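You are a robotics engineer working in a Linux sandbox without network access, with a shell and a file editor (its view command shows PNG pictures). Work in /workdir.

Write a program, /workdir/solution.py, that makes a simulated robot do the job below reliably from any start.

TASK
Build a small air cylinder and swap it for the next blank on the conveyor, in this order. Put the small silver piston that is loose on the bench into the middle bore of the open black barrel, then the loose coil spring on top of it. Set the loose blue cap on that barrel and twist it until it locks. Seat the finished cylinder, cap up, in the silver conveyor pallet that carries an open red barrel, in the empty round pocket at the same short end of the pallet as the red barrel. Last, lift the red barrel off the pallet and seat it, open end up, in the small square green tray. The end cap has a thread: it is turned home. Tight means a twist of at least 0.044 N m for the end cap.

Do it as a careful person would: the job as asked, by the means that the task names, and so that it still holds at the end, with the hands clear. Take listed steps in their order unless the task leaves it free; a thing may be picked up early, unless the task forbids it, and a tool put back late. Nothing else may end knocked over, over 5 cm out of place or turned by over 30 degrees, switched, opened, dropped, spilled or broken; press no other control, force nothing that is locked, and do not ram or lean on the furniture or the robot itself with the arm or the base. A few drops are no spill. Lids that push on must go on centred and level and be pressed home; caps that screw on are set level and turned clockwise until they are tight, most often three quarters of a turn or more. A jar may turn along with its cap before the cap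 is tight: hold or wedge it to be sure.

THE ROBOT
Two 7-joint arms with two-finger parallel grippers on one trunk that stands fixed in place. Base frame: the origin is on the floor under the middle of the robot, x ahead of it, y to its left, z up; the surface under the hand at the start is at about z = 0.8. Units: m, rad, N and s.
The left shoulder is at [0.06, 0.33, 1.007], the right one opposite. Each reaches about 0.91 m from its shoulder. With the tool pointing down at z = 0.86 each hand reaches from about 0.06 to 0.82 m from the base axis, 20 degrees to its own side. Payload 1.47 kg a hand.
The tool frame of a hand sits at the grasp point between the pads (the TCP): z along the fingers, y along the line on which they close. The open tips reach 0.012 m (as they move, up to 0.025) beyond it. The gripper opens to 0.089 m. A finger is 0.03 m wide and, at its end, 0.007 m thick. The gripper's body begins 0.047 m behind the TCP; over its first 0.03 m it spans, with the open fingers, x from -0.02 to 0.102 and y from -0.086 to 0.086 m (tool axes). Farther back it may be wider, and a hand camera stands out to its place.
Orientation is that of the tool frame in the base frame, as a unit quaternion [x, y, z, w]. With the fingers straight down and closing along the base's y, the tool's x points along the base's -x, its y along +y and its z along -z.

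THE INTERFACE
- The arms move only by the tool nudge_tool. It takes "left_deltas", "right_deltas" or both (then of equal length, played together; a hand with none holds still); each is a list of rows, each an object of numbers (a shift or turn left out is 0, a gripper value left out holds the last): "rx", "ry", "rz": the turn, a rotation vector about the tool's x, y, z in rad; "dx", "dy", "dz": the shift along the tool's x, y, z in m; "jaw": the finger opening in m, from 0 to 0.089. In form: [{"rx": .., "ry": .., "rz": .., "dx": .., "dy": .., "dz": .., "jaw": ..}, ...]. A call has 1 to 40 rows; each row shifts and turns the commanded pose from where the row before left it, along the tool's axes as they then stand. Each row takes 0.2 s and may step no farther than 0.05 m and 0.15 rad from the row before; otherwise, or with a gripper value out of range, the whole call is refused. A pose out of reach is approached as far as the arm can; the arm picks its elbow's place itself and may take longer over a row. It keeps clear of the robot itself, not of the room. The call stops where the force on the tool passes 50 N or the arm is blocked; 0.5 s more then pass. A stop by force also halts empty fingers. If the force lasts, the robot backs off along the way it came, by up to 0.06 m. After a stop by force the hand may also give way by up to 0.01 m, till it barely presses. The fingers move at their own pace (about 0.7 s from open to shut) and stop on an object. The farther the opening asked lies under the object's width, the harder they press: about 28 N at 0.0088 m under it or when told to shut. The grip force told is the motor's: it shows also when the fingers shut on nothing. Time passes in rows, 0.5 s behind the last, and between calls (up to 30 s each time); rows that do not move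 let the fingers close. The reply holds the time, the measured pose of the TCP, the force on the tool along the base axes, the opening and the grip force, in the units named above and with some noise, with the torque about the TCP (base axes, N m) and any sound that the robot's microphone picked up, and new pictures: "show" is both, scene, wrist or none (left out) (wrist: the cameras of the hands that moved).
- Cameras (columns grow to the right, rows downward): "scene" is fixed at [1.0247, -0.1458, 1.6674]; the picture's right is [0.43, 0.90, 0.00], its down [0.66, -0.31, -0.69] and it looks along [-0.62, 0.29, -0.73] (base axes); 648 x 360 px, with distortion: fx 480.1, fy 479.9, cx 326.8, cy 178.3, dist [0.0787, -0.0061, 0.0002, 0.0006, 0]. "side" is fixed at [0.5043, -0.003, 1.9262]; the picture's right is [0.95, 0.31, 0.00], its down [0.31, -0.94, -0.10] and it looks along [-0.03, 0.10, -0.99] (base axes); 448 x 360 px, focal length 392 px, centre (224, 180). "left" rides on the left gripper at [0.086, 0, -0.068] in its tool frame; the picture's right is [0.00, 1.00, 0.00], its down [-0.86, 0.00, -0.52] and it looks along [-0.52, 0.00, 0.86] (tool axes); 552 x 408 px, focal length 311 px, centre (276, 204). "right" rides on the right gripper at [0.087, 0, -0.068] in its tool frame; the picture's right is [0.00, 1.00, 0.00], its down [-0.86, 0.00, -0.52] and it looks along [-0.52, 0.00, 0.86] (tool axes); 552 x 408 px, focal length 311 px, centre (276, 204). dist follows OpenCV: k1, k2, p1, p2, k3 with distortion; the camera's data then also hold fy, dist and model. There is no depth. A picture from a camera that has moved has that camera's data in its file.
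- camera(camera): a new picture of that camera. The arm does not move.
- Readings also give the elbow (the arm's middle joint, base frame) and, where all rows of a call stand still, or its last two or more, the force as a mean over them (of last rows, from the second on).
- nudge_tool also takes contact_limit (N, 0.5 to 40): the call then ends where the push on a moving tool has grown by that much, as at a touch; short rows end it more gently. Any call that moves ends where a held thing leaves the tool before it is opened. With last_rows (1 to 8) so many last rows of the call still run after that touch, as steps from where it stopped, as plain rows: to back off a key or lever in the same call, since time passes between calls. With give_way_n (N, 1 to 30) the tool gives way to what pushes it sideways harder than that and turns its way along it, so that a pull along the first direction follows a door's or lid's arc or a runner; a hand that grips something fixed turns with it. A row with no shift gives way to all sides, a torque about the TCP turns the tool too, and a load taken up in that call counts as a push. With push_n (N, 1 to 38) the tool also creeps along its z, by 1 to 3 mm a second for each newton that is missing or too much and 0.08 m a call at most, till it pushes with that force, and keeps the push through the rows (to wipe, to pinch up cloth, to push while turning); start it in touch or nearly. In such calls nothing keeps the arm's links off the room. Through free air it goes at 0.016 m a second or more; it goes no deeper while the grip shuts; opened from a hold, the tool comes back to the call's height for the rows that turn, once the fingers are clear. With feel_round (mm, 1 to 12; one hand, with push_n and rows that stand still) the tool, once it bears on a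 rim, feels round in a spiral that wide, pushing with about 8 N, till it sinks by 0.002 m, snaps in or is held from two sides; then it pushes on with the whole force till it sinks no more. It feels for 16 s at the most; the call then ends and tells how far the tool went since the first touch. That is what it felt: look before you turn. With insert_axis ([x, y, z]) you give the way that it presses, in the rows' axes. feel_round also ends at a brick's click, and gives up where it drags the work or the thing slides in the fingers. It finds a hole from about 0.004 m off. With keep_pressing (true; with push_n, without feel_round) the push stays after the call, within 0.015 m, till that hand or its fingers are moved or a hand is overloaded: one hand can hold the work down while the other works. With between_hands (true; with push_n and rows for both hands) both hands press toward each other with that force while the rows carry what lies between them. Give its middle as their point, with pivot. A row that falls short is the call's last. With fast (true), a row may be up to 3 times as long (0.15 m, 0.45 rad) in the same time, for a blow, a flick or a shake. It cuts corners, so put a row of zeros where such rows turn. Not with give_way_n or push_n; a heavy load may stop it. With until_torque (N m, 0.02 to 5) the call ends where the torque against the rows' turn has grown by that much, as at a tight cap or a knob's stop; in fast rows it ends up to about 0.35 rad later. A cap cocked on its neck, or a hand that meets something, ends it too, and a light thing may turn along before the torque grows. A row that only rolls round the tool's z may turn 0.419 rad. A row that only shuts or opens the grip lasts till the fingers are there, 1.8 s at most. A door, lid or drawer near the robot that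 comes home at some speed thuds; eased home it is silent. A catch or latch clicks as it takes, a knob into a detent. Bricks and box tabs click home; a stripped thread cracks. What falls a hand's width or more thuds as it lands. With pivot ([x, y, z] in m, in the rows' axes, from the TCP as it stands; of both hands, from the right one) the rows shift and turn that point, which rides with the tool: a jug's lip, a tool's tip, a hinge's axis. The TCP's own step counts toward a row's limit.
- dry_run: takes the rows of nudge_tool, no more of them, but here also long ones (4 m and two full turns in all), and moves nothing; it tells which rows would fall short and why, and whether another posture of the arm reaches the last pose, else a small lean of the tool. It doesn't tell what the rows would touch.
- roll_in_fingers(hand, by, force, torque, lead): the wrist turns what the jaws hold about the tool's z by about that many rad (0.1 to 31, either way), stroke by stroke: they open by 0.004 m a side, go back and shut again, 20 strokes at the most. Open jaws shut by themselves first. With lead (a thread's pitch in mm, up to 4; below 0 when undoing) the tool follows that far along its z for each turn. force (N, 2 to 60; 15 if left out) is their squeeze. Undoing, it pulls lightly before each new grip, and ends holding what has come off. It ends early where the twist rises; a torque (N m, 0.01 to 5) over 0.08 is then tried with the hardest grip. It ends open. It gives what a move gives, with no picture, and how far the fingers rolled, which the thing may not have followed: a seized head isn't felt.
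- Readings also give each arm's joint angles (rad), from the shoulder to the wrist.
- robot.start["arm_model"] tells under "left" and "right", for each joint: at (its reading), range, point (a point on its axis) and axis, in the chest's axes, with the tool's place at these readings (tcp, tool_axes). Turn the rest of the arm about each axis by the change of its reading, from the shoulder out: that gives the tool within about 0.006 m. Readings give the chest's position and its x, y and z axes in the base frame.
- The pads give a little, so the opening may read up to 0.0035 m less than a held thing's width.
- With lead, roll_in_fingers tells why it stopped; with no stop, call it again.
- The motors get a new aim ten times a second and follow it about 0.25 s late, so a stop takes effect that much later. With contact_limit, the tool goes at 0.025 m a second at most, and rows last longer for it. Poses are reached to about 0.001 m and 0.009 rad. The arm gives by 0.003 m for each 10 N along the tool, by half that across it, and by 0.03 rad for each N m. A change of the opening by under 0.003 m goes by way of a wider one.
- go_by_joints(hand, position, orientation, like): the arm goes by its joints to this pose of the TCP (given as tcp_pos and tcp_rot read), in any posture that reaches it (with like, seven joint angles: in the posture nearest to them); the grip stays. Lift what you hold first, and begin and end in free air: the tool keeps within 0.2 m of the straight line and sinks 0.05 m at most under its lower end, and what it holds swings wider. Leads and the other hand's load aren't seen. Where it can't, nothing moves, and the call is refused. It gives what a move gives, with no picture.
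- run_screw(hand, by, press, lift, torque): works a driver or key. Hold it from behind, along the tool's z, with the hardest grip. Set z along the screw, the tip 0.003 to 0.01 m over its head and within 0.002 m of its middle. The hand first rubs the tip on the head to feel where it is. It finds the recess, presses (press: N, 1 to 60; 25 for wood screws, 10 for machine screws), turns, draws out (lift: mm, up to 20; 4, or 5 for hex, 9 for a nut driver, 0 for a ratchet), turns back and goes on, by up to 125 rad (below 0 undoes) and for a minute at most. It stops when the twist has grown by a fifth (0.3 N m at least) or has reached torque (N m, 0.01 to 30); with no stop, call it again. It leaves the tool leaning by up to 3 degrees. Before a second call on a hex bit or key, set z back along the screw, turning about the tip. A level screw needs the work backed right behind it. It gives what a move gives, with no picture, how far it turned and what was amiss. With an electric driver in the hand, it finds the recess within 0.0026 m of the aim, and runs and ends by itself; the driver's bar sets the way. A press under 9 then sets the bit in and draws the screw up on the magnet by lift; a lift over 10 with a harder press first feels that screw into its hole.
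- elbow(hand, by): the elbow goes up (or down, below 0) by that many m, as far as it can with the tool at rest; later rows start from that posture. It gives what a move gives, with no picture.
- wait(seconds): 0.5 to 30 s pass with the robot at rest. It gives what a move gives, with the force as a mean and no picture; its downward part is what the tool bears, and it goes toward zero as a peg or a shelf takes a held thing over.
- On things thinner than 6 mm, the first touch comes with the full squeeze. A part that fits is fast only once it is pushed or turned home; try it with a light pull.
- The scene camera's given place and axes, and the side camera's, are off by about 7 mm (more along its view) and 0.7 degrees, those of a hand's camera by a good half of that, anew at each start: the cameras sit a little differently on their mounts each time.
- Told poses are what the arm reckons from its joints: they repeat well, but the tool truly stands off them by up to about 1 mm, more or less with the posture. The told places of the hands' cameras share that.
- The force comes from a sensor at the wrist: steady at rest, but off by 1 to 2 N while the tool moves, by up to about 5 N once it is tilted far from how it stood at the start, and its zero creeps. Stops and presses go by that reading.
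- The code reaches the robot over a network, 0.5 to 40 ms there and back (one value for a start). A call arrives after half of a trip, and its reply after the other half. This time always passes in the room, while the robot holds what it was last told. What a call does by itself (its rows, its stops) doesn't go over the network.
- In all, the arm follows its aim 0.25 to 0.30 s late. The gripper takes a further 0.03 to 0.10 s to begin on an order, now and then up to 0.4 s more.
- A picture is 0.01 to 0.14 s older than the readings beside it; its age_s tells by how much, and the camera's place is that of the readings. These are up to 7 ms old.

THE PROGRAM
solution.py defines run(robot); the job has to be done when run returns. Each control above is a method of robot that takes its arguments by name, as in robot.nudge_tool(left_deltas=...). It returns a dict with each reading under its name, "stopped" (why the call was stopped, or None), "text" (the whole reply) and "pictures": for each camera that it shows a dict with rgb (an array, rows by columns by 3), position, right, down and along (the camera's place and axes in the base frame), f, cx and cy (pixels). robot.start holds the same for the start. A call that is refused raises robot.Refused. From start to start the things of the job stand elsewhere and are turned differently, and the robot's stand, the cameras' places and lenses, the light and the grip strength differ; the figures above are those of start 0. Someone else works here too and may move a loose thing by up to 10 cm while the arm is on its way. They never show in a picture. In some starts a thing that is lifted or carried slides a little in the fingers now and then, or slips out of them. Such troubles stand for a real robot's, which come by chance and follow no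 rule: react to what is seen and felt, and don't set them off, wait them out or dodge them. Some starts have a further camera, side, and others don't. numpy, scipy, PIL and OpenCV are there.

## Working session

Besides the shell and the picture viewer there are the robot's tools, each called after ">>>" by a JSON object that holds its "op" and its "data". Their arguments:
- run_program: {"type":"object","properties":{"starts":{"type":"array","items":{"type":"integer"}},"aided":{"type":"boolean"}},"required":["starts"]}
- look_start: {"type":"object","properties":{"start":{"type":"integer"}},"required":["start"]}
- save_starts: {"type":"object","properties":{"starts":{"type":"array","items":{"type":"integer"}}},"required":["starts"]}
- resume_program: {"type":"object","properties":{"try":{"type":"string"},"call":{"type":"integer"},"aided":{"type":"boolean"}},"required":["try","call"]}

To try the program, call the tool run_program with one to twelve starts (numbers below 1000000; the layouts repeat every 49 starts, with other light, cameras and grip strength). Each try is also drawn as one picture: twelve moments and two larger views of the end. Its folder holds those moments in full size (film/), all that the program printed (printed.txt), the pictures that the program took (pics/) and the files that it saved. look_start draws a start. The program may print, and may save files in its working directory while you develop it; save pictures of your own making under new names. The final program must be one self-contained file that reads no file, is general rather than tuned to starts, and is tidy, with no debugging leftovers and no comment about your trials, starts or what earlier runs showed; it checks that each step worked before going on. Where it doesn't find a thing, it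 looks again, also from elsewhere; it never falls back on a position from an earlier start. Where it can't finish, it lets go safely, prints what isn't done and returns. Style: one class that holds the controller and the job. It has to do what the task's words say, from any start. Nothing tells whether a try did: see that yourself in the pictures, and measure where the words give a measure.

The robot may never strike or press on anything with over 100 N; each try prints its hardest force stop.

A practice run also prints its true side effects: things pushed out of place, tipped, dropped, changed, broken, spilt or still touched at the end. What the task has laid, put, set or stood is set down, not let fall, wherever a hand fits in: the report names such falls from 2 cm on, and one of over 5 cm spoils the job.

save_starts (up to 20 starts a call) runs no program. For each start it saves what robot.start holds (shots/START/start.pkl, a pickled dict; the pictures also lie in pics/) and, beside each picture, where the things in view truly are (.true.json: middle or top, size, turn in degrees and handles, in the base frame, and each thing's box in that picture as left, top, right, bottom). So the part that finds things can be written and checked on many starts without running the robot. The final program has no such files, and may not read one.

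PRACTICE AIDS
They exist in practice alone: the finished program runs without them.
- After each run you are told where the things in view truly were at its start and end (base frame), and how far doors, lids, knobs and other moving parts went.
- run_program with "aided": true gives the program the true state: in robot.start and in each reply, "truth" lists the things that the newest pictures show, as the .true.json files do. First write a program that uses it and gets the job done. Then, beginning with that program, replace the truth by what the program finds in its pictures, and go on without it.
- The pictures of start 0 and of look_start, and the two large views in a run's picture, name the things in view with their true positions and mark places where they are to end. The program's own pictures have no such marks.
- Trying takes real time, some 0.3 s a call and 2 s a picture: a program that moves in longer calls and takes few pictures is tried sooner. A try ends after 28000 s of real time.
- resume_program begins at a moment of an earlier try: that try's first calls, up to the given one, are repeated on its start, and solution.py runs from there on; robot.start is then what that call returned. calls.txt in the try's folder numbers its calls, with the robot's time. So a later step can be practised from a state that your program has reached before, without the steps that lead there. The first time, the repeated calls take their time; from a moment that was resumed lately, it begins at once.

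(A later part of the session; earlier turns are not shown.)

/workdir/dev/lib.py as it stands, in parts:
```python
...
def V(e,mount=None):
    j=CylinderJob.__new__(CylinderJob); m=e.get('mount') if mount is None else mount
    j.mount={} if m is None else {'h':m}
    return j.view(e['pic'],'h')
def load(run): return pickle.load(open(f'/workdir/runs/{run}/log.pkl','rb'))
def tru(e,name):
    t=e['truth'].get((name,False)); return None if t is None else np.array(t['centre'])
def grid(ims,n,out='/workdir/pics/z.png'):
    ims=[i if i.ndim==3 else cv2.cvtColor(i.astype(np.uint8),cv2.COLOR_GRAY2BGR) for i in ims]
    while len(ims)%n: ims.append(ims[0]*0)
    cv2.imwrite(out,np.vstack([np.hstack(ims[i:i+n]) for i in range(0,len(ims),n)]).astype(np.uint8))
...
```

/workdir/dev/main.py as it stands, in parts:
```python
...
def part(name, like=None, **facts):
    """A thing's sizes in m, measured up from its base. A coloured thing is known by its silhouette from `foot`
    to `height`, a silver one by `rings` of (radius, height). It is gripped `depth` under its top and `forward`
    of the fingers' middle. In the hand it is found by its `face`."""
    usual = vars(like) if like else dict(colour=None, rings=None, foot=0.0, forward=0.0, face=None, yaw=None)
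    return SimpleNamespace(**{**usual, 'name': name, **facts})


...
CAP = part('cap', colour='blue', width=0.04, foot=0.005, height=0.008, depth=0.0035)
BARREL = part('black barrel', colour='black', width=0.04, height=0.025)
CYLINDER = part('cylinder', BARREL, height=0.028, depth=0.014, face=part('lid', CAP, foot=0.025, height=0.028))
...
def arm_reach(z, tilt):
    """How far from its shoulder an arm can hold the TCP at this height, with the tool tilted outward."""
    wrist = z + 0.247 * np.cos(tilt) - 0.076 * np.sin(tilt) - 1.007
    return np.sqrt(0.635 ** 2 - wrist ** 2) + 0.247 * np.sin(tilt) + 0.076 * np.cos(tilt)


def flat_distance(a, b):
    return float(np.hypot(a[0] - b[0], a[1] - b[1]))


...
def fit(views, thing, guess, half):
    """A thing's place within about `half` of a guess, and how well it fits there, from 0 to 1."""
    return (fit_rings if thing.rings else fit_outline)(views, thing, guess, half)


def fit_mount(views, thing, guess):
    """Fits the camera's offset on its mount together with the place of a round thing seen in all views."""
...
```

```bash
cd /workdir; cat runs/017_start2/say.txt | cut -c1-200 | head -220; ls runs/017_start2
```

```text
   0.0 STEP piston
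   7.0 look 0 cal call 3
   8.6 look 1 cal call 5
  11.2 look 2 cal call 7
  13.9 look 3 cal call 9
  15.5 look 4 cal call 11
  15.5 mount [ 1.6704  5.1546 -4.8142  3.2953 -2.4771  4.3182] [ 0.416  -0.0616  0.8   ] 0.9262
  19.5 look 5 piston call 13
  22.5 look 6 piston call 15
  25.5 look 7 piston call 17
  25.5 located piston [0.439  0.0174 0.8   ] [0.  0.4 0. ] 0.3111
  31.5 grip right [0.4454, 0.0146, 0.8397] F [0.2, 0.0, 0.6] jaw 0.0075 25.4 
  31.5 point [ 7.0476 -0.4789 39.6862]
  34.9 look 8 black barrel call 24 slid [-0.6 -0.6  0.3] 0
  34.9 located black barrel [ 0.4157 -0.0614  0.8   ] [-0.2905  0.1683 -0.    ] 0.9643
  36.3 look 9 hover call 26 slid [-0.5 -0.6 -0.5] 0
  36.3    in hand [-0.6368 -0.0673] 0.9007
  36.3    target [ 0.1494 -0.06  ] 0.8095
  36.3    miss [ 0.51   -0.1433]
  37.5 look 10 hover call 28 slid [-0.6  0.2 -0.1] 1
  37.5    in hand [-1.0814 -0.02  ] 0.9022
  37.5    target [ 0.0761 -0.0285] 0.8095
  37.5    miss [ 0.2114 -0.2258]
  38.8 look 11 hover call 30 slid [-0.1 -0.1 -0. ] 1
  38.8    in hand [-0.9734  0.1484] 0.8661
  38.8    target [-0.0377  0.0967] 0.7976
  38.8    miss [-0.0622 -0.16  ]
  40.5 PECK piston 0 height 22.8875
  42.5 look 12 hover call 34 slid [-0.4 -0.1  0.6] 0
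  42.5    in hand [-0.6374 -0.0604] 0.847
  42.5    target [0.0575 0.0776] 0.7857
  42.5    miss [0.1875 0.4671]
  43.7 look 13 hover call 36 slid [-0.6 -0.7 -0.4] 0
  43.7    in hand [-0.8849 -0.2587] 0.8315
  43.7    target [ 0.0482 -0.0649] 0.7857
  43.7    miss [0.1754 0.0812]
  47.4 PECK piston -0.4 height 11.9045
  51.1 look 14 check call 41
  53.7 look 15 check call 44
  53.7 STEP spring
  58.1 look 16 survey call 48
  59.9 look 17 spring call 50
  62.9 look 18 spring call 52
  65.9 look 19 spring call 54
  65.9 located spring [ 0.336 -0.036  0.8  ] [0. 0. 0.] 0.423
  72.1 grip right [0.3366, -0.0363, 0.8349] F [0.1, -0.3, 0.5] jaw 0.0151 25.4 
  72.1 point [ 0.724  -0.0428 34.8989]
  75.7 look 20 black barrel call 61 slid [ 0.2 -0.  -0.5] 1
  75.7 located black barrel [ 0.4159 -0.0615  0.8   ] [-0.1021 -0.1221 -0.    ] 0.9762
  77.3 look 21 hover call 63 slid [ 0.1 -0.   0.1] 1
  77.3    in hand [0.1923 0.114 ] 0.5769
  77.3    target [0.2558 0.0246] 0.7738
  77.3    miss [0.0254 0.3405]
  78.5 look 22 hover call 65 slid [-0.  -0.6  0.3] 0
  78.5    in hand [0.3306 0.144 ] 0.585
  78.5    target [-0.2067 -0.0124] 0.7738
  78.5    miss [-0.0316 -0.3364]
  79.8 look 23 hover call 67 slid [ 0.1 -0.5  0.2] 1
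  79.8    in hand [0.3306 0.144 ] 0.5857
  79.8    target [0.1438 0.0929] 0.7738
  79.8    miss [ 0.0194 -0.1545]
  82.2 PECK spring 0 height 16.2011
  86.0 look 24 check call 72
  87.4 look 25 check call 74
  87.4 STEP cap
  91.8 look 26 survey call 78
  93.7 look 27 cap call 80
  93.7 located cap [ 0.389  -0.1996  0.8   ] [-0.0259  0.4329 -0.    ] 1.0
  98.1 cap top 0.8082
 103.8 grip right [0.3891, -0.1998, 0.8287] F [0.1, -0.4, 0.0] jaw 0.04 25.9 
 103.8 point [ 0.229   0.1363 28.4636]
 107.4 look 28 black barrel call 90 slid [-0.4  0.2  0.3] 0
 107.4 located black barrel [ 0.416  -0.0614  0.8   ] [-0.0473  0.0176 -0.    ] 0.9643
 109.0 look 29 hover call 92 slid [-0.2 -0.5  0. ] 0
 109.0    in hand [ 0.502  -0.0115] 0.7917
 109.0    target [ 0.2988 -0.4152] 0.5595
 109.0    miss [-0.9282 -0.183 ]
 110.2 look 30 hover call 94 slid [-0.3 -0.5 -0.1] 0
 110.2    in hand [ 0.2253 -0.1059] 0.8056
 110.2    target [-0.0539  0.0084] 0.5714
 110.2    miss [0.6983 0.2352]
 111.5 look 31 hover call 96 slid [ 0.  -0.5 -0.1] 0
 111.5    in hand [0.4473 0.0493] 0.8333
 111.5    target [0.0548 0.1018] 0.5714
 111.5    miss [-0.5372 -0.0926]
 112.7 look 32 hover call 98 slid [-0.1  0.1  0. ] 1
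 112.7    in hand [0.5404 0.3275] 0.75
 112.7    target [0.1292 0.0647] 0.5833
 112.7    miss [-0.0254 -0.1991]
 114.2 PECK cap 0.0 height 24.9374
 116.3 look 33 hover call 102 slid [-0.3 -0.7 -0.1] 0
 116.3    in hand [0.6618 0.23  ] 0.7778
 116.3    target [-0.1961  0.1085] 0.5595
 116.3    miss [-0.0433  0.2583]
 117.7 PECK cap 0.0 height 24.9357
 119.9 look 34 hover call 106 slid [-0.5 -0.4  0.5] 0
 119.9    in hand [0.6481 0.1283] 0.8194
 119.9    target [-0.2514 -0.1183] 0.5357
 119.9    miss [-0.8719 -0.3919]
 121.1 look 35 hover call 108 slid [-0.7 -0.4  0.6] 0
 121.1    in hand [0.4087 0.1894] 0.8194
 121.1    target [ 0.1987 -0.1499] 0.5714
 121.1    miss [-0.1032  0.1567]
 122.7 PECK cap 0.0 height 25.0381
 124.9 look 36 hover call 112 slid [-0.6  0.1  0.5] 0
 124.9    in hand [0.7804 0.2629] 0.7778
 124.9    target [-0.1456  0.4429] 0.5595
 124.9    miss [0.2312 0.2569]
 126.1 look 37 hover call 114 slid [-0.8 -0.3 -0.1] 1
 126.1    in hand [0.3675 0.1203] 0.7778
 126.1    target [-0.1417 -0.4516] 0.5238
 126.1    miss [-0.0158 -0.2531]
 128.0 PECK cap 0.0 height 21.8382
 129.5 STEP tighten
 132.7 look 38 survey call 119
 134.5 look 39 cylinder call 121
 134.5 located cylinder [ 0.4165 -0.0622  0.8   ] [0.4906 0.7892 0.    ] 0.9762
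 139.4 top [ 0.3094 -0.1892  1.9364]
 147.7 STOP right [0.4197, -0.0602, 0.8543] F [-0.4, -0.9, 2.5] jaw 0.0216 0.1 stopped in row 31 (right hand): the torque grew by the amount asked; the commanded pose is now the measured on
 147.7 turned 47.75 True
 149.8 STOP right [0.4223, -0.0582, 0.8542] F [-0.5, -0.9, 1.8] jaw 0.0216 0.5 stopped in row 9 (right hand): the torque grew by the amount asked; the commanded pose is now the measured one
 149.8 turned 1.2167 True
 150.6 STEP cylinder
 164.9 look 40 cal call 133
 166.5 look 41 cal call 135
 170.3 look 42 cal call 138
 172.9 look 43 cal call 140
 174.5 look 44 cal call 142
 174.5 mount [ 0.0879  2.8284 -2.2016  5.8262 -8.9807 -5.1176] [ 0.4217 -0.0556  0.8   ] 0.9595
 179.0 look 45 red barrel call 145
 180.4 look 46 red barrel call 147
 180.4 located red barrel [0.7102 0.2092 0.9641] [-0.772   1.2108 -0.9338] 0.8393
 182.0 look 47 pallet call 149
 183.7 look 48 pocket call 151
 185.1 look 49 pocket call 153
 185.1 pocket [0.7104 0.2756 0.9641] [-0.6  1.6  0. ] 0.872
 191.4 look 50 cylinder call 158
 191.4 located cylinder [ 0.4216 -0.0557  0.8   ] [-0.1317 -0.0742 -0.    ] 0.9643
 198.2 grip left [0.417, -0.0507, 0.8382] F [0.4, -0.1, 0.0] jaw 0.04 25.9 
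 198.2 point [-13.7183   0.2177  36.2904]
 208.3 look 51 hover call 168 slid [-0.1  0.2  2.3] 0
 208.3    in hand [ 0.5113 -0.5036] 1.0
 208.3    miss [-0.8874  1.2763]
 209.5 look 52 hover call 170 slid [0.2 0.1 2.4] 0
 209.5    in hand [ 0.4519 -0.7394] 0.9861
 209.5    miss [0.2019 0.3239]
 210.7 look 53 hover call 172 slid [ 0.3 -0.2  2.3] 1
 210.7    in hand [ 0.4801 -0.7365] 0.9861
 210.7    miss [ 0.0971 -0.9688]
 212.0 look 54 hover call 174 slid [-0.1  1.1  2.2] 1
 212.0    in hand [ 0.1302 -0.1451] 1.0
 212.0    miss [ 0.1501 -0.3626]
 213.2 look 55 hover call 176 slid [-0.   0.4  2.3] 0
 213.2    in hand [ 0.5284 -0.7991] 0.9722
 213.2    miss [-0.1079  0.6878]
 216.2 PECK cylinder 0 height 1.0768
 219.2 look 56 check call 180
 219.2 STEP blank
 227.7 look 57 survey call 185
 234.5 look 58 red barrel call 188
 235.9 look 59 red barrel call 190
 235.9 located red barrel [0.7103 0.2092 0.9635] [ 0.1102 -0.0143 -0.5875] 0.8214
 242.1 grip left [0.7039, 0.211, 1.0017] F [0.3, -0.8, 0.5] jaw 0.0395 25.0 
 242.1 point [-13.8895   0.6254  36.2251]
 251.3 look 60 tray call 199 slid [ 1.5  1.  -0.4] 0
 251.3 located tray [ 0.5519 -0.2063  0.8   ] [-1.0794  1.6521 -0.    ] 1.0
 253.2 look 61 hover call 201 slid [ 1.   0.2 -0.9] 0
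 253.2    in hand [-0.1737 -0.4525] 0.8571
 253.2    target [ 0.7953 -0.6301] 0.4583
 253.2    miss [0.941  0.1533]
 254.4 look 62 hover call 203 slid [ 1.6  0.7 -0.5] 0
 254.4    in hand [-0.2268 -0.312 ] 0.8095
 254.4    target [-0.2231 -0.0862] 0.4583
 254.4    miss [-0.3588  0.0923]
 255.6 look 63 hover call 205 slid [ 2.1  0.3 -0.5] 0
 255.6    in hand [ 0.0044 -0.4981] 0.7976
 255.6    target [ 0.1979 -0.0862] 0.4583
 255.6    miss [-0.0148 -0.24  ]
 258.4 PECK red barrel 0 height 2.5724
 262.7 look 64 check call 210
calls.txt
film
film.png
log.pkl
pics
printed.txt
say.txt
solution.py
```

View /workdir/start0/pics/000_scene.png

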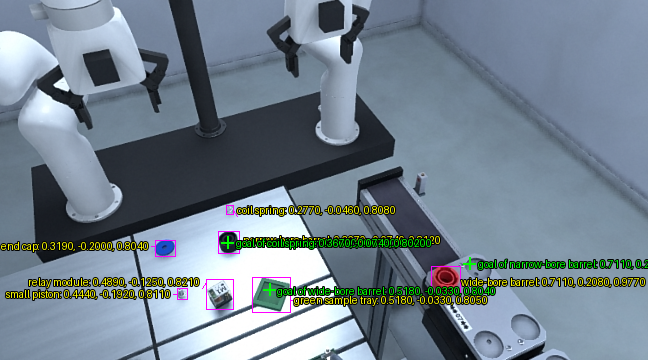

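```bash
cd /workdir; cat > dev/t.py <<'EOF'
exec(open('/workdir/dev/lib.py').read())
L=load('017_start2')
ims=[L[i]['pic']['rgb'][:,:,::-1].copy() for i in (45,47,49,51,56,60)]
grid(ims,3)
EOF
python dev/t.py
```

```text
(no output)
```

View /workdir/pics/z.png

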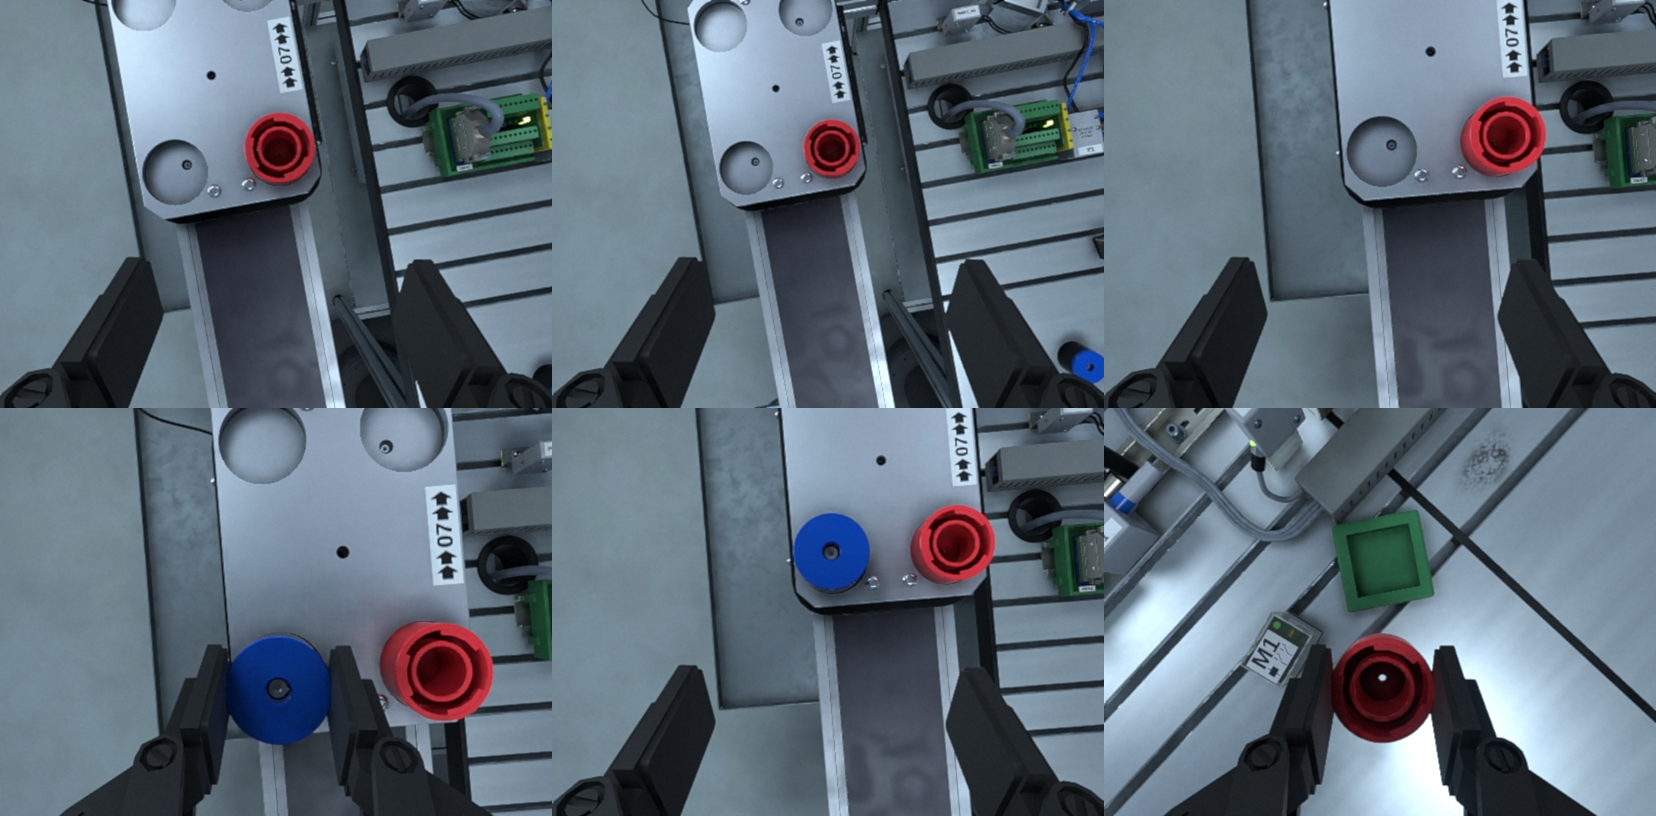

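View /workdir/runs/017_start2/film.png

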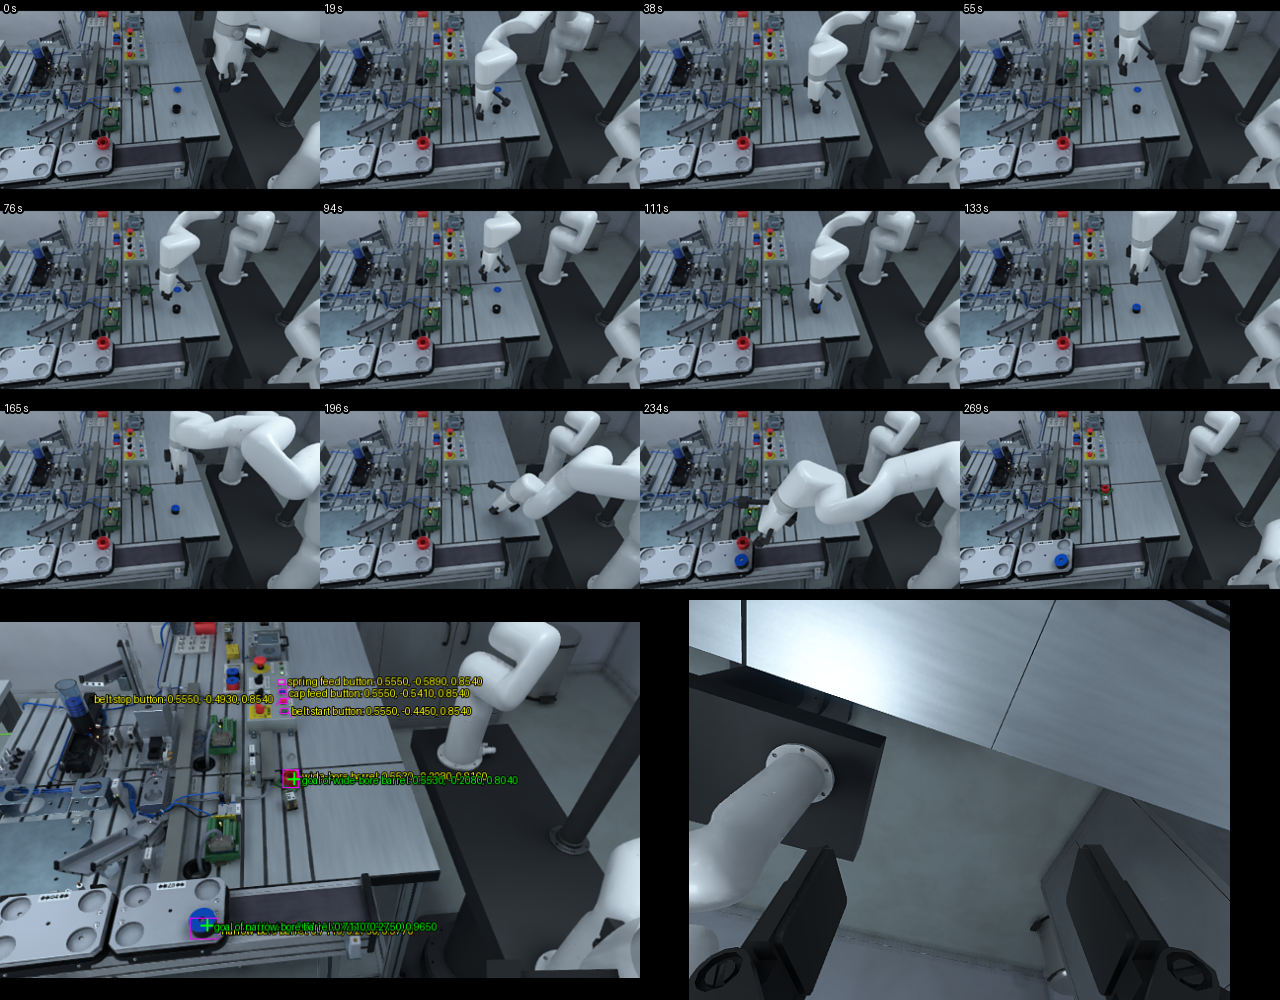

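```bash
cd /workdir; cat > dev/t.py <<'EOF'
exec(open('/workdir/dev/f1.py').read())
names=set()
SL=np.array([0.06,0.33,0]);SR=np.array([0.06,-0.33,0])
for s in range(49):
    T={}
    for f in glob.glob(f'/workdir/shots/{s}/pics/*.true.json'):
        for t in json.load(open(f))['things']: T[t['name']]=t
    names|=set(T)
    P={k:np.array(t.get('centre') or t['top']) for k,t in T.items()}
    g=lambda k:P.get(k,np.full(3,np.nan))
    b,p,sp,c,tr,w,r=[g(k) for k in('narrow-bore barrel','small piston','coil spring','end cap','green sample tray','wide-bore barrel','relay module')]
    def rel(q):
        if 'relay module' not in T: return np.nan
        a=np.radians(T['relay module']['yaw']); d=(q-r)[:2]@np.array([[np.cos(a),-np.sin(a)],[np.sin(a),np.cos(a)]])
        sz=np.array(T['relay module']['size'][:2])/2
        return np.linalg.norm(np.maximum(abs(d)-sz,0))*1000
    things=[b,p,sp,c]
    mind=min(flat_distance(x,y) for i,x in enumerate(things) for y in things[i+1:])
    print(s,'barrel',b[:2],'L %.2f R %.2f'%(flat_distance(b,SL),flat_distance(b,SR)),'| R',np.array([flat_distance(x,SR) for x in (p,sp,c)]),'| tray',tr[:2],'L %.2f'%flat_distance(tr,SL),'| red',w[:2],'L %.2f'%flat_distance(w,SL),'| relay',np.array([rel(x) for x in (b,p,sp,c,tr)]).round(),'min %.0f'%(mind*1000))
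print(names)
print([round(arm_reach(z,t),3) for z in (0.84,0.9,1.0,1.065) for t in (0,0.54,0.75)])
EOF
python dev/t.py | sed 's/  */ /g'
```

```text
0 barrel [ 0.37 -0.07] L 0.51 R 0.40 | R [0.41 0.36 0.29] | tray [ 0.52 -0.03] L 0.58 | red [0.71 0.21] L 0.66 | relay [111. 58. 205. 169. 74.] min 94
1 barrel [ 0.43 -0.06] L 0.54 R 0.46 | R [0.34 0.34 nan] | tray [0.57 0. ] L 0.61 | red [0.71 0.16] L 0.67 | relay [nan nan nan nan nan] min 140
2 barrel [ 0.42 -0.06] L 0.53 R 0.45 | R [0.51 0.4 0.35] | tray [ 0.55 -0.21] L 0.73 | red [0.71 0.21] L 0.66 | relay [nan nan nan nan nan] min 82
3 barrel [0.42 0. ] L 0.49 R 0.49 | R [0.55 0.48 0.47] | tray [ 0.63 -0.14] L 0.74 | red [0.76 0.21] L 0.71 | relay [nan nan nan nan nan] min 58
4 barrel [ 0.5 -0.18] L 0.67 R 0.46 | R [0.24 0.26 0.32] | tray [ 0.57 -0.03] L 0.63 | red [0.71 0.21] L 0.66 | relay [ 38. 254. 250. 169. 86.] min 88
5 barrel [ 0.49 -0.15] L 0.65 R 0.46 | R [0.3 0.46 0.35] | tray [ 0.55 -0.07] L 0.63 | red [0.71 0.16] L 0.67 | relay [ 61. 222. 122. 169. 86.] min 62
6 barrel [0.36 0.28] L 0.30 R 0.68 | R [0.58 0.61 0.73] | tray [0.4 0.48] L 0.37 | red [0.39 0.69] L 0.49 | relay [nan nan nan nan nan] min 58
7 barrel [ 0.49 -0.2 ] L 0.68 R 0.45 | R [0.43 0.26 nan] | tray [ 0.59 -0.07] L 0.67 | red [0.76 0.16] L 0.72 | relay [nan nan nan nan nan] min 118
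8 barrel [ 0.45 -0.14] L 0.61 R 0.44 | R [0.39 0.4 nan] | tray [ 0.54 -0.07] L 0.63 | red [0.71 0.21] L 0.66 | relay [nan nan nan nan nan] min 80
9 barrel [0.32 0.02] L 0.41 R 0.43 | R [0.26 0.42 0.43] | tray [ 0.57 -0.06] L 0.64 | red [0.71 0.21] L 0.66 | relay [nan nan nan nan nan] min 52
10 barrel [0.44 0.06] L 0.47 R 0.55 | R [0.47 0.41 0.45] | tray [0.53 0.05] L 0.54 | red [0.71 0.26] L 0.65 | relay [148. 207. 244. 169. 66.] min 58
11 barrel [ 0.34 -0.15] L 0.56 R 0.33 | R [0.47 0.37 0.41] | tray [ 0.54 -0.09] L 0.64 | red [0.71 0.16] L 0.67 | relay [nan nan nan nan nan] min 105
12 barrel [ 0.32 -0.02] L 0.43 R 0.41 | R [0.45 0.38 nan] | tray [0.58 0.04] L 0.60 | red [0.71 0.21] L 0.66 | relay [nan nan nan nan nan] min 149
13 barrel [ 0.48 -0.13] L 0.62 R 0.47 | R [0.5 0.42 0.39] | tray [ 0.57 -0.23] L 0.76 | red [0.76 0.21] L 0.71 | relay [nan nan nan nan nan] min 89
14 barrel [ 0.4 -0.14] L 0.58 R 0.39 | R [0.34 0.27 0.3 ] | tray [0.54 0.04] L 0.56 | red [0.71 0.21] L 0.66 | relay [ 91. 172. 214. 169. 151.] min 69
15 barrel [ 0.36 -0.08] L 0.51 R 0.39 | R [0.45 0.5 0.41] | tray [0.52 0.05] L 0.54 | red [0.71 0.21] L 0.66 | relay [nan nan nan nan nan] min 74
16 barrel [0.34 0.32] L 0.28 R 0.71 | R [0.64 0.71 nan] | tray [0.39 0.43] L 0.35 | red [0.39 0.69] L 0.49 | relay [170. 232. 151. nan 79.] min 66
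17 barrel [0.31 0.01] L 0.41 R 0.42 | R [0.28 0.43 nan] | tray [ 0.51 -0.19] L 0.68 | red [0.71 0.21] L 0.66 | relay [nan nan nan nan nan] min 146
18 barrel [ 0.5 -0.11] L 0.62 R 0.49 | R [0.36 0.4 nan] | tray [ 0.57 -0.01] L 0.61 | red [0.76 0.16] L 0.72 | relay [nan nan nan nan nan] min 35
19 barrel [ 0.41 -0.12] L 0.58 R 0.41 | R [0.36 0.29 nan] | tray [ 0.58 -0.01] L 0.62 | red [0.71 0.16] L 0.67 | relay [nan nan nan nan nan] min 102
20 barrel [ 0.47 -0.18] L 0.65 R 0.43 | R [0.4 0.36 nan] | tray [ 0.56 -0.03] L 0.61 | red [0.71 0.16] L 0.67 | relay [nan nan nan nan nan] min 76
21 barrel [0.41 0.27] L 0.36 R 0.70 | R [0.65 0.58 0.57] | tray [0.46 0.41] L 0.41 | red [0.39 0.69] L 0.49 | relay [ 46. 88. 203. 170. 87.] min 82
22 barrel [ 0.39 -0.09] L 0.54 R 0.41 | R [0.42 0.31 0.42] | tray [ 0.52 -0.09] L 0.62 | red [0.71 0.21] L 0.66 | relay [nan nan nan nan nan] min 131
23 barrel [0.27 0.02] L 0.37 R 0.41 | R [0.34 0.39 0.43] | tray [ 0.53 -0.12] L 0.65 | red [0.71 0.21] L 0.66 | relay [nan nan nan nan nan] min 102
24 barrel [ 0.38 -0.07] L 0.51 R 0.41 | R [0.34 0.41 0.29] | tray [ 0.58 -0.15] L 0.71 | red [0.71 0.21] L 0.66 | relay [109. 178. 62. 169. 68.] min 84
25 barrel [0.31 0.29] L 0.25 R 0.67 | R [0.57 0.52 0.61] | tray [0.42 0.43] L 0.38 | red [0.39 0.69] L 0.49 | relay [nan nan nan nan nan] min 123
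26 barrel [ 0.37 -0.05] L 0.49 R 0.42 | R [0.49 0.42 0.31] | tray [0.57 0.07] L 0.57 | red [0.71 0.26] L 0.65 | relay [ 96. 94. 214. 169. 150.] min 67
27 barrel [ 0.36 -0.07] L 0.50 R 0.40 | R [0.34 0.4 nan] | tray [ 0.55 -0.2 ] L 0.72 | red [0.71 0.21] L 0.66 | relay [115. 117. 69. nan 81.] min 71
28 barrel [ 0.41 -0.08] L 0.54 R 0.43 | R [0.49 0.43 0.33] | tray [ 0.57 -0.03] L 0.63 | red [0.71 0.16] L 0.67 | relay [143. 87. 92. 169. 127.] min 79
29 barrel [ 0.3 -0.03] L 0.44 R 0.38 | R [0.4 0.29 nan] | tray [0.51 0.05] L 0.53 | red [0.71 0.21] L 0.66 | relay [nan nan nan nan nan] min 103
30 barrel [ 0.42 -0.07] L 0.54 R 0.45 | R [0.29 0.4 nan] | tray [ 0.51 -0.05] L 0.59 | red [0.71 0.21] L 0.66 | relay [nan nan nan nan nan] min 122
31 barrel [0.38 0.04] L 0.43 R 0.48 | R [0.35 0.46 nan] | tray [0.63 0.05] L 0.64 | red [0.76 0.26] L 0.70 | relay [nan nan nan nan nan] min 151
32 barrel [ 0.45 -0.12] L 0.59 R 0.44 | R [0.37 0.4 nan] | tray [0.57 0.02] L 0.59 | red [0.71 0.21] L 0.66 | relay [nan nan nan nan nan] min 74
33 barrel [0.33 0.01] L 0.42 R 0.43 | R [0.32 0.36 nan] | tray [ 0.57 -0.17] L 0.72 | red [0.71 0.21] L 0.66 | relay [nan nan nan nan nan] min 64
34 barrel [ 0.28 -0. ] L 0.40 R 0.40 | R [0.32 0.44 nan] | tray [0.53 0.01] L 0.57 | red [0.71 0.21] L 0.66 | relay [nan nan nan nan nan] min 59
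35 barrel [0.32 0.27] L 0.26 R 0.66 | R [0.52 0.59 0.55] | tray [0.41 0.42] L 0.36 | red [0.39 0.61] L 0.44 | relay [159. 200. 248. 169. 173.] min 129
36 barrel [ 0.37 -0.14] L 0.57 R 0.36 | R [0.21 0.23 nan] | tray [ 0.59 -0.18] L 0.74 | red [0.71 0.16] L 0.67 | relay [nan nan nan nan nan] min 91
37 barrel [0.36 0.06] L 0.41 R 0.50 | R [0.26 0.53 nan] | tray [ 0.58 -0.18] L 0.73 | red [0.76 0.26] L 0.70 | relay [nan nan nan nan nan] min 51
38 barrel [ 0.48 -0.12] L 0.62 R 0.47 | R [0.27 0.41 0.39] | tray [0.55 0. ] L 0.59 | red [0.71 0.16] L 0.67 | relay [105. 297. 223. 169. 130.] min 99
39 barrel [ 0.52 -0.04] L 0.60 R 0.54 | R [0.46 0.32 nan] | tray [ 0.59 -0.17] L 0.73 | red [0.76 0.21] L 0.71 | relay [nan nan nan nan nan] min 142
40 barrel [ 0.5 -0.03] L 0.56 R 0.53 | R [0.43 0.3 nan] | tray [0.53 0.06] L 0.54 | red [0.71 0.21] L 0.66 | relay [nan nan nan nan nan] min 103
41 barrel [ 0.33 -0.01] L 0.44 R 0.42 | R [0.39 0.45 nan] | tray [ 0.52 -0.19] L 0.69 | red [0.71 0.26] L 0.65 | relay [nan nan nan nan nan] min 82
42 barrel [0.32 0.01] L 0.41 R 0.43 | R [0.26 0.53 0.44] | tray [0.52 0.1 ] L 0.51 | red [0.71 0.26] L 0.65 | relay [263. 343. 146. 169. 119.] min 125
43 barrel [ 0.38 -0.1 ] L 0.54 R 0.40 | R [0.41 0.29 0.41] | tray [0.53 0.05] L 0.55 | red [0.71 0.21] L 0.66 | relay [nan nan nan nan nan] min 66
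44 barrel [ 0.37 -0.04] L 0.48 R 0.42 | R [0.45 0.37 0.35] | tray [ 0.57 -0.01] L 0.61 | red [0.76 0.16] L 0.72 | relay [218. 88. 152. 169. 143.] min 54
45 barrel [0.32 0.25] L 0.27 R 0.63 | R [0.64 0.53 0.5 ] | tray [0.56 0.19] L 0.52 | red [0.39 0.61] L 0.44 | relay [127. 68. 202. 169. 78.] min 100
46 barrel [ 0.33 -0.03] L 0.44 R 0.40 | R [0.27 0.47 nan] | tray [ 0.51 -0. ] L 0.56 | red [0.71 0.21] L 0.66 | relay [nan nan nan nan nan] min 106
47 barrel [ 0.36 -0.12] L 0.54 R 0.37 | R [0.35 0.35 nan] | tray [0.55 0.04] L 0.57 | red [0.71 0.21] L 0.66 | relay [ 88. 178. 92. nan 159.] min 94
48 barrel [0.33 0.02] L 0.41 R 0.45 | R [0.39 0.55 0.45] | tray [0.55 0.09] L 0.54 | red [0.71 0.26] L 0.65 | relay [nan nan nan nan nan] min 66
{'green sample tray', 'relay module', 'barrel black', 'narrow-bore barrel', 'end cap', 'workpiece pallet', 'wide-bore barrel', 'coil spring', 'pallet 07 front left pocket', 'left data plug back screw', 'left data plug front screw', 'small piston', 'left data plug'}
[np.float64(0.706), np.float64(0.827), np.float64(0.858), np.float64(0.695), np.float64(0.824), np.float64(0.859), np.float64(0.664), np.float64(0.805), np.float64(0.847), np.float64(0.633), np.float64(0.784), np.float64(0.831)]
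```

```bash
cd /workdir; cat > dev/t.py <<'EOF'
exec(open('/workdir/dev/f1.py').read())
SL=np.array([0.06,0.33,0])
for s in range(49):
    T={}
    for f in glob.glob(f'/workdir/shots/{s}/pics/*.true.json'):
        for t in json.load(open(f))['things']: T[t['name']]=t
    for k in ('barrel black','workpiece pallet'):
        if k in T and s in (6,16,21,25,35,45,0,1,2,3,4,5): print(s,{a:b for a,b in T[k].items() if a!='box'})
    if s in (6,16,21,25,35,45):
        print(s,[(k[:9],np.round(T[k]['centre'][:2],2).tolist(),round(flat_distance(T[k]['centre'],SL),2)) for k in('small piston','coil spring','end cap') if k in T])
# lid or body for calibration
L=load('017_start2')
vs=[V(e) for e in L[40:45]]
g=np.r_[tru(L[44],'narrow-bore barrel')[:2],0.8]; print(g*1000)
for th in (CYLINDER,part('b',BARREL,height=0.0295),part('lid',CAP,foot=0.0265,height=0.0295),part('lid',CAP,foot=0.025,height=0.028),part('lid',CAP,foot=0.027,height=0.030)):
    m,p,s=fit_mount(vs,th,g); print(m*1000,(p-g)*1000,s, [(fit([V(L[i],m)],th,g,0.004)[0]-g)*1000 for i in (50,)])
L=load('017_start16'); print([ (i,e['tag']) for i,e in enumerate(L)][:8])
EOF
python dev/t.py; cat runs/017_start2/printed.txt; tail -5 runs/017_start2/calls.txt | cut -c1-200
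```

```text
0 {'name': 'barrel black', 'top': [0.367, -0.074, 0.802], 'size': [0.017, 0.017], 'yaw': -153.0}
1 {'name': 'barrel black', 'top': [0.435, -0.058, 0.802], 'size': [0.017, 0.017], 'yaw': -64.0}
2 {'name': 'barrel black', 'top': [0.416, -0.062, 0.802], 'size': [0.017, 0.017], 'yaw': 36.0}
3 {'name': 'barrel black', 'top': [0.425, 0.002, 0.802], 'size': [0.017, 0.017], 'yaw': -27.0}
4 {'name': 'barrel black', 'top': [0.498, -0.182, 0.802], 'size': [0.017, 0.017], 'yaw': -115.0}
5 {'name': 'barrel black', 'top': [0.489, -0.155, 0.802], 'size': [0.017, 0.017], 'yaw': -8.0}
6 {'name': 'barrel black', 'top': [0.358, 0.276, 0.802], 'size': [0.017, 0.017], 'yaw': -148.0}
6 [('small pis', [0.46, 0.09], 0.47), ('coil spri', [0.45, 0.14], 0.43), ('end cap', [0.52, 0.24], 0.47)]
16 {'name': 'barrel black', 'top': [0.336, 0.32, 0.802], 'size': [0.017, 0.017], 'yaw': 56.0}
16 {'name': 'workpiece pallet', 'centre': [0.407, 0.748, 0.951], 'size': [0.122, 0.178, 0.042], 'yaw': -45.0, 'tilt': 0, 'foot_top_z': [0.93, 0.972]}
16 [('small pis', [0.31, 0.26], 0.26), ('coil spri', [0.4, 0.29], 0.34)]
21 {'name': 'barrel black', 'top': [0.414, 0.272, 0.802], 'size': [0.017, 0.017], 'yaw': -47.0}
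21 [('small pis', [0.45, 0.2], 0.41), ('coil spri', [0.27, 0.21], 0.24), ('end cap', [0.41, 0.12], 0.4)]
25 {'name': 'barrel black', 'top': [0.308, 0.293, 0.802], 'size': [0.017, 0.017], 'yaw': 45.0}
25 [('small pis', [0.51, 0.02], 0.54), ('coil spri', [0.31, 0.13], 0.32), ('end cap', [0.43, 0.15], 0.41)]
35 {'name': 'barrel black', 'top': [0.317, 0.273, 0.802], 'size': [0.017, 0.017], 'yaw': 37.0}
35 {'name': 'workpiece pallet', 'centre': [0.407, 0.677, 0.951], 'size': [0.122, 0.178, 0.042], 'yaw': -45.0, 'tilt': 0, 'foot_top_z': [0.93, 0.972]}
35 [('small pis', [0.31, 0.13], 0.32), ('coil spri', [0.56, -0.02], 0.61), ('end cap', [0.43, 0.08], 0.45)]
45 {'name': 'barrel black', 'top': [0.317, 0.248, 0.802], 'size': [0.017, 0.017], 'yaw': 85.0}
45 {'name': 'workpiece pallet', 'centre': [0.407, 0.677, 0.951], 'size': [0.122, 0.178, 0.042], 'yaw': -45.0, 'tilt': 0, 'foot_top_z': [0.93, 0.972]}
45 [('small pis', [0.5, 0.14], 0.48), ('coil spri', [0.48, -0.01], 0.54), ('end cap', [0.4, 0.04], 0.44)]
[422. -57. 800.]
[ 0.08  2.84 -2.22  5.84 -8.95 -4.96] [-0.3   1.37  0.  ] 0.9571428571428572 [array([-0.42,  1.28, -0.  ])]
[ 0.1   3.48 -3.25  6.19 -9.   -5.49] [-0.3   1.37  0.  ] 0.9642857142857143 [array([-0.85,  1.76, -0.  ])]
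[ 0.01  3.31 -3.39  5.39 -8.32 -5.47] [-0.28  1.41  0.  ] 0.9722222222222222 [array([-0.8 ,  1.71, -0.  ])]
[ 0.01  2.52 -2.11  5.35 -8.34 -5.45] [-0.28  1.41  0.  ] 0.9611111111111111 [array([-0.25,  1.12, -0.  ])]
[ 0.02  3.58 -3.85  5.38 -8.37 -5.59] [-0.28  1.41  0.  ] 0.9666666666666667 [array([-0.99,  1.91, -0.  ])]
[(0, 'cal'), (1, 'cal'), (2, 'cal'), (3, 'cal'), (4, 'cal'), (5, 'piston'), (6, 'piston'), (7, 'piston')]
208 261.4 s nudge_tool
209 262.7 s nudge_tool
210 262.7 s camera
211 264.7 s nudge_tool
212 269.1 s nudge_tool
```

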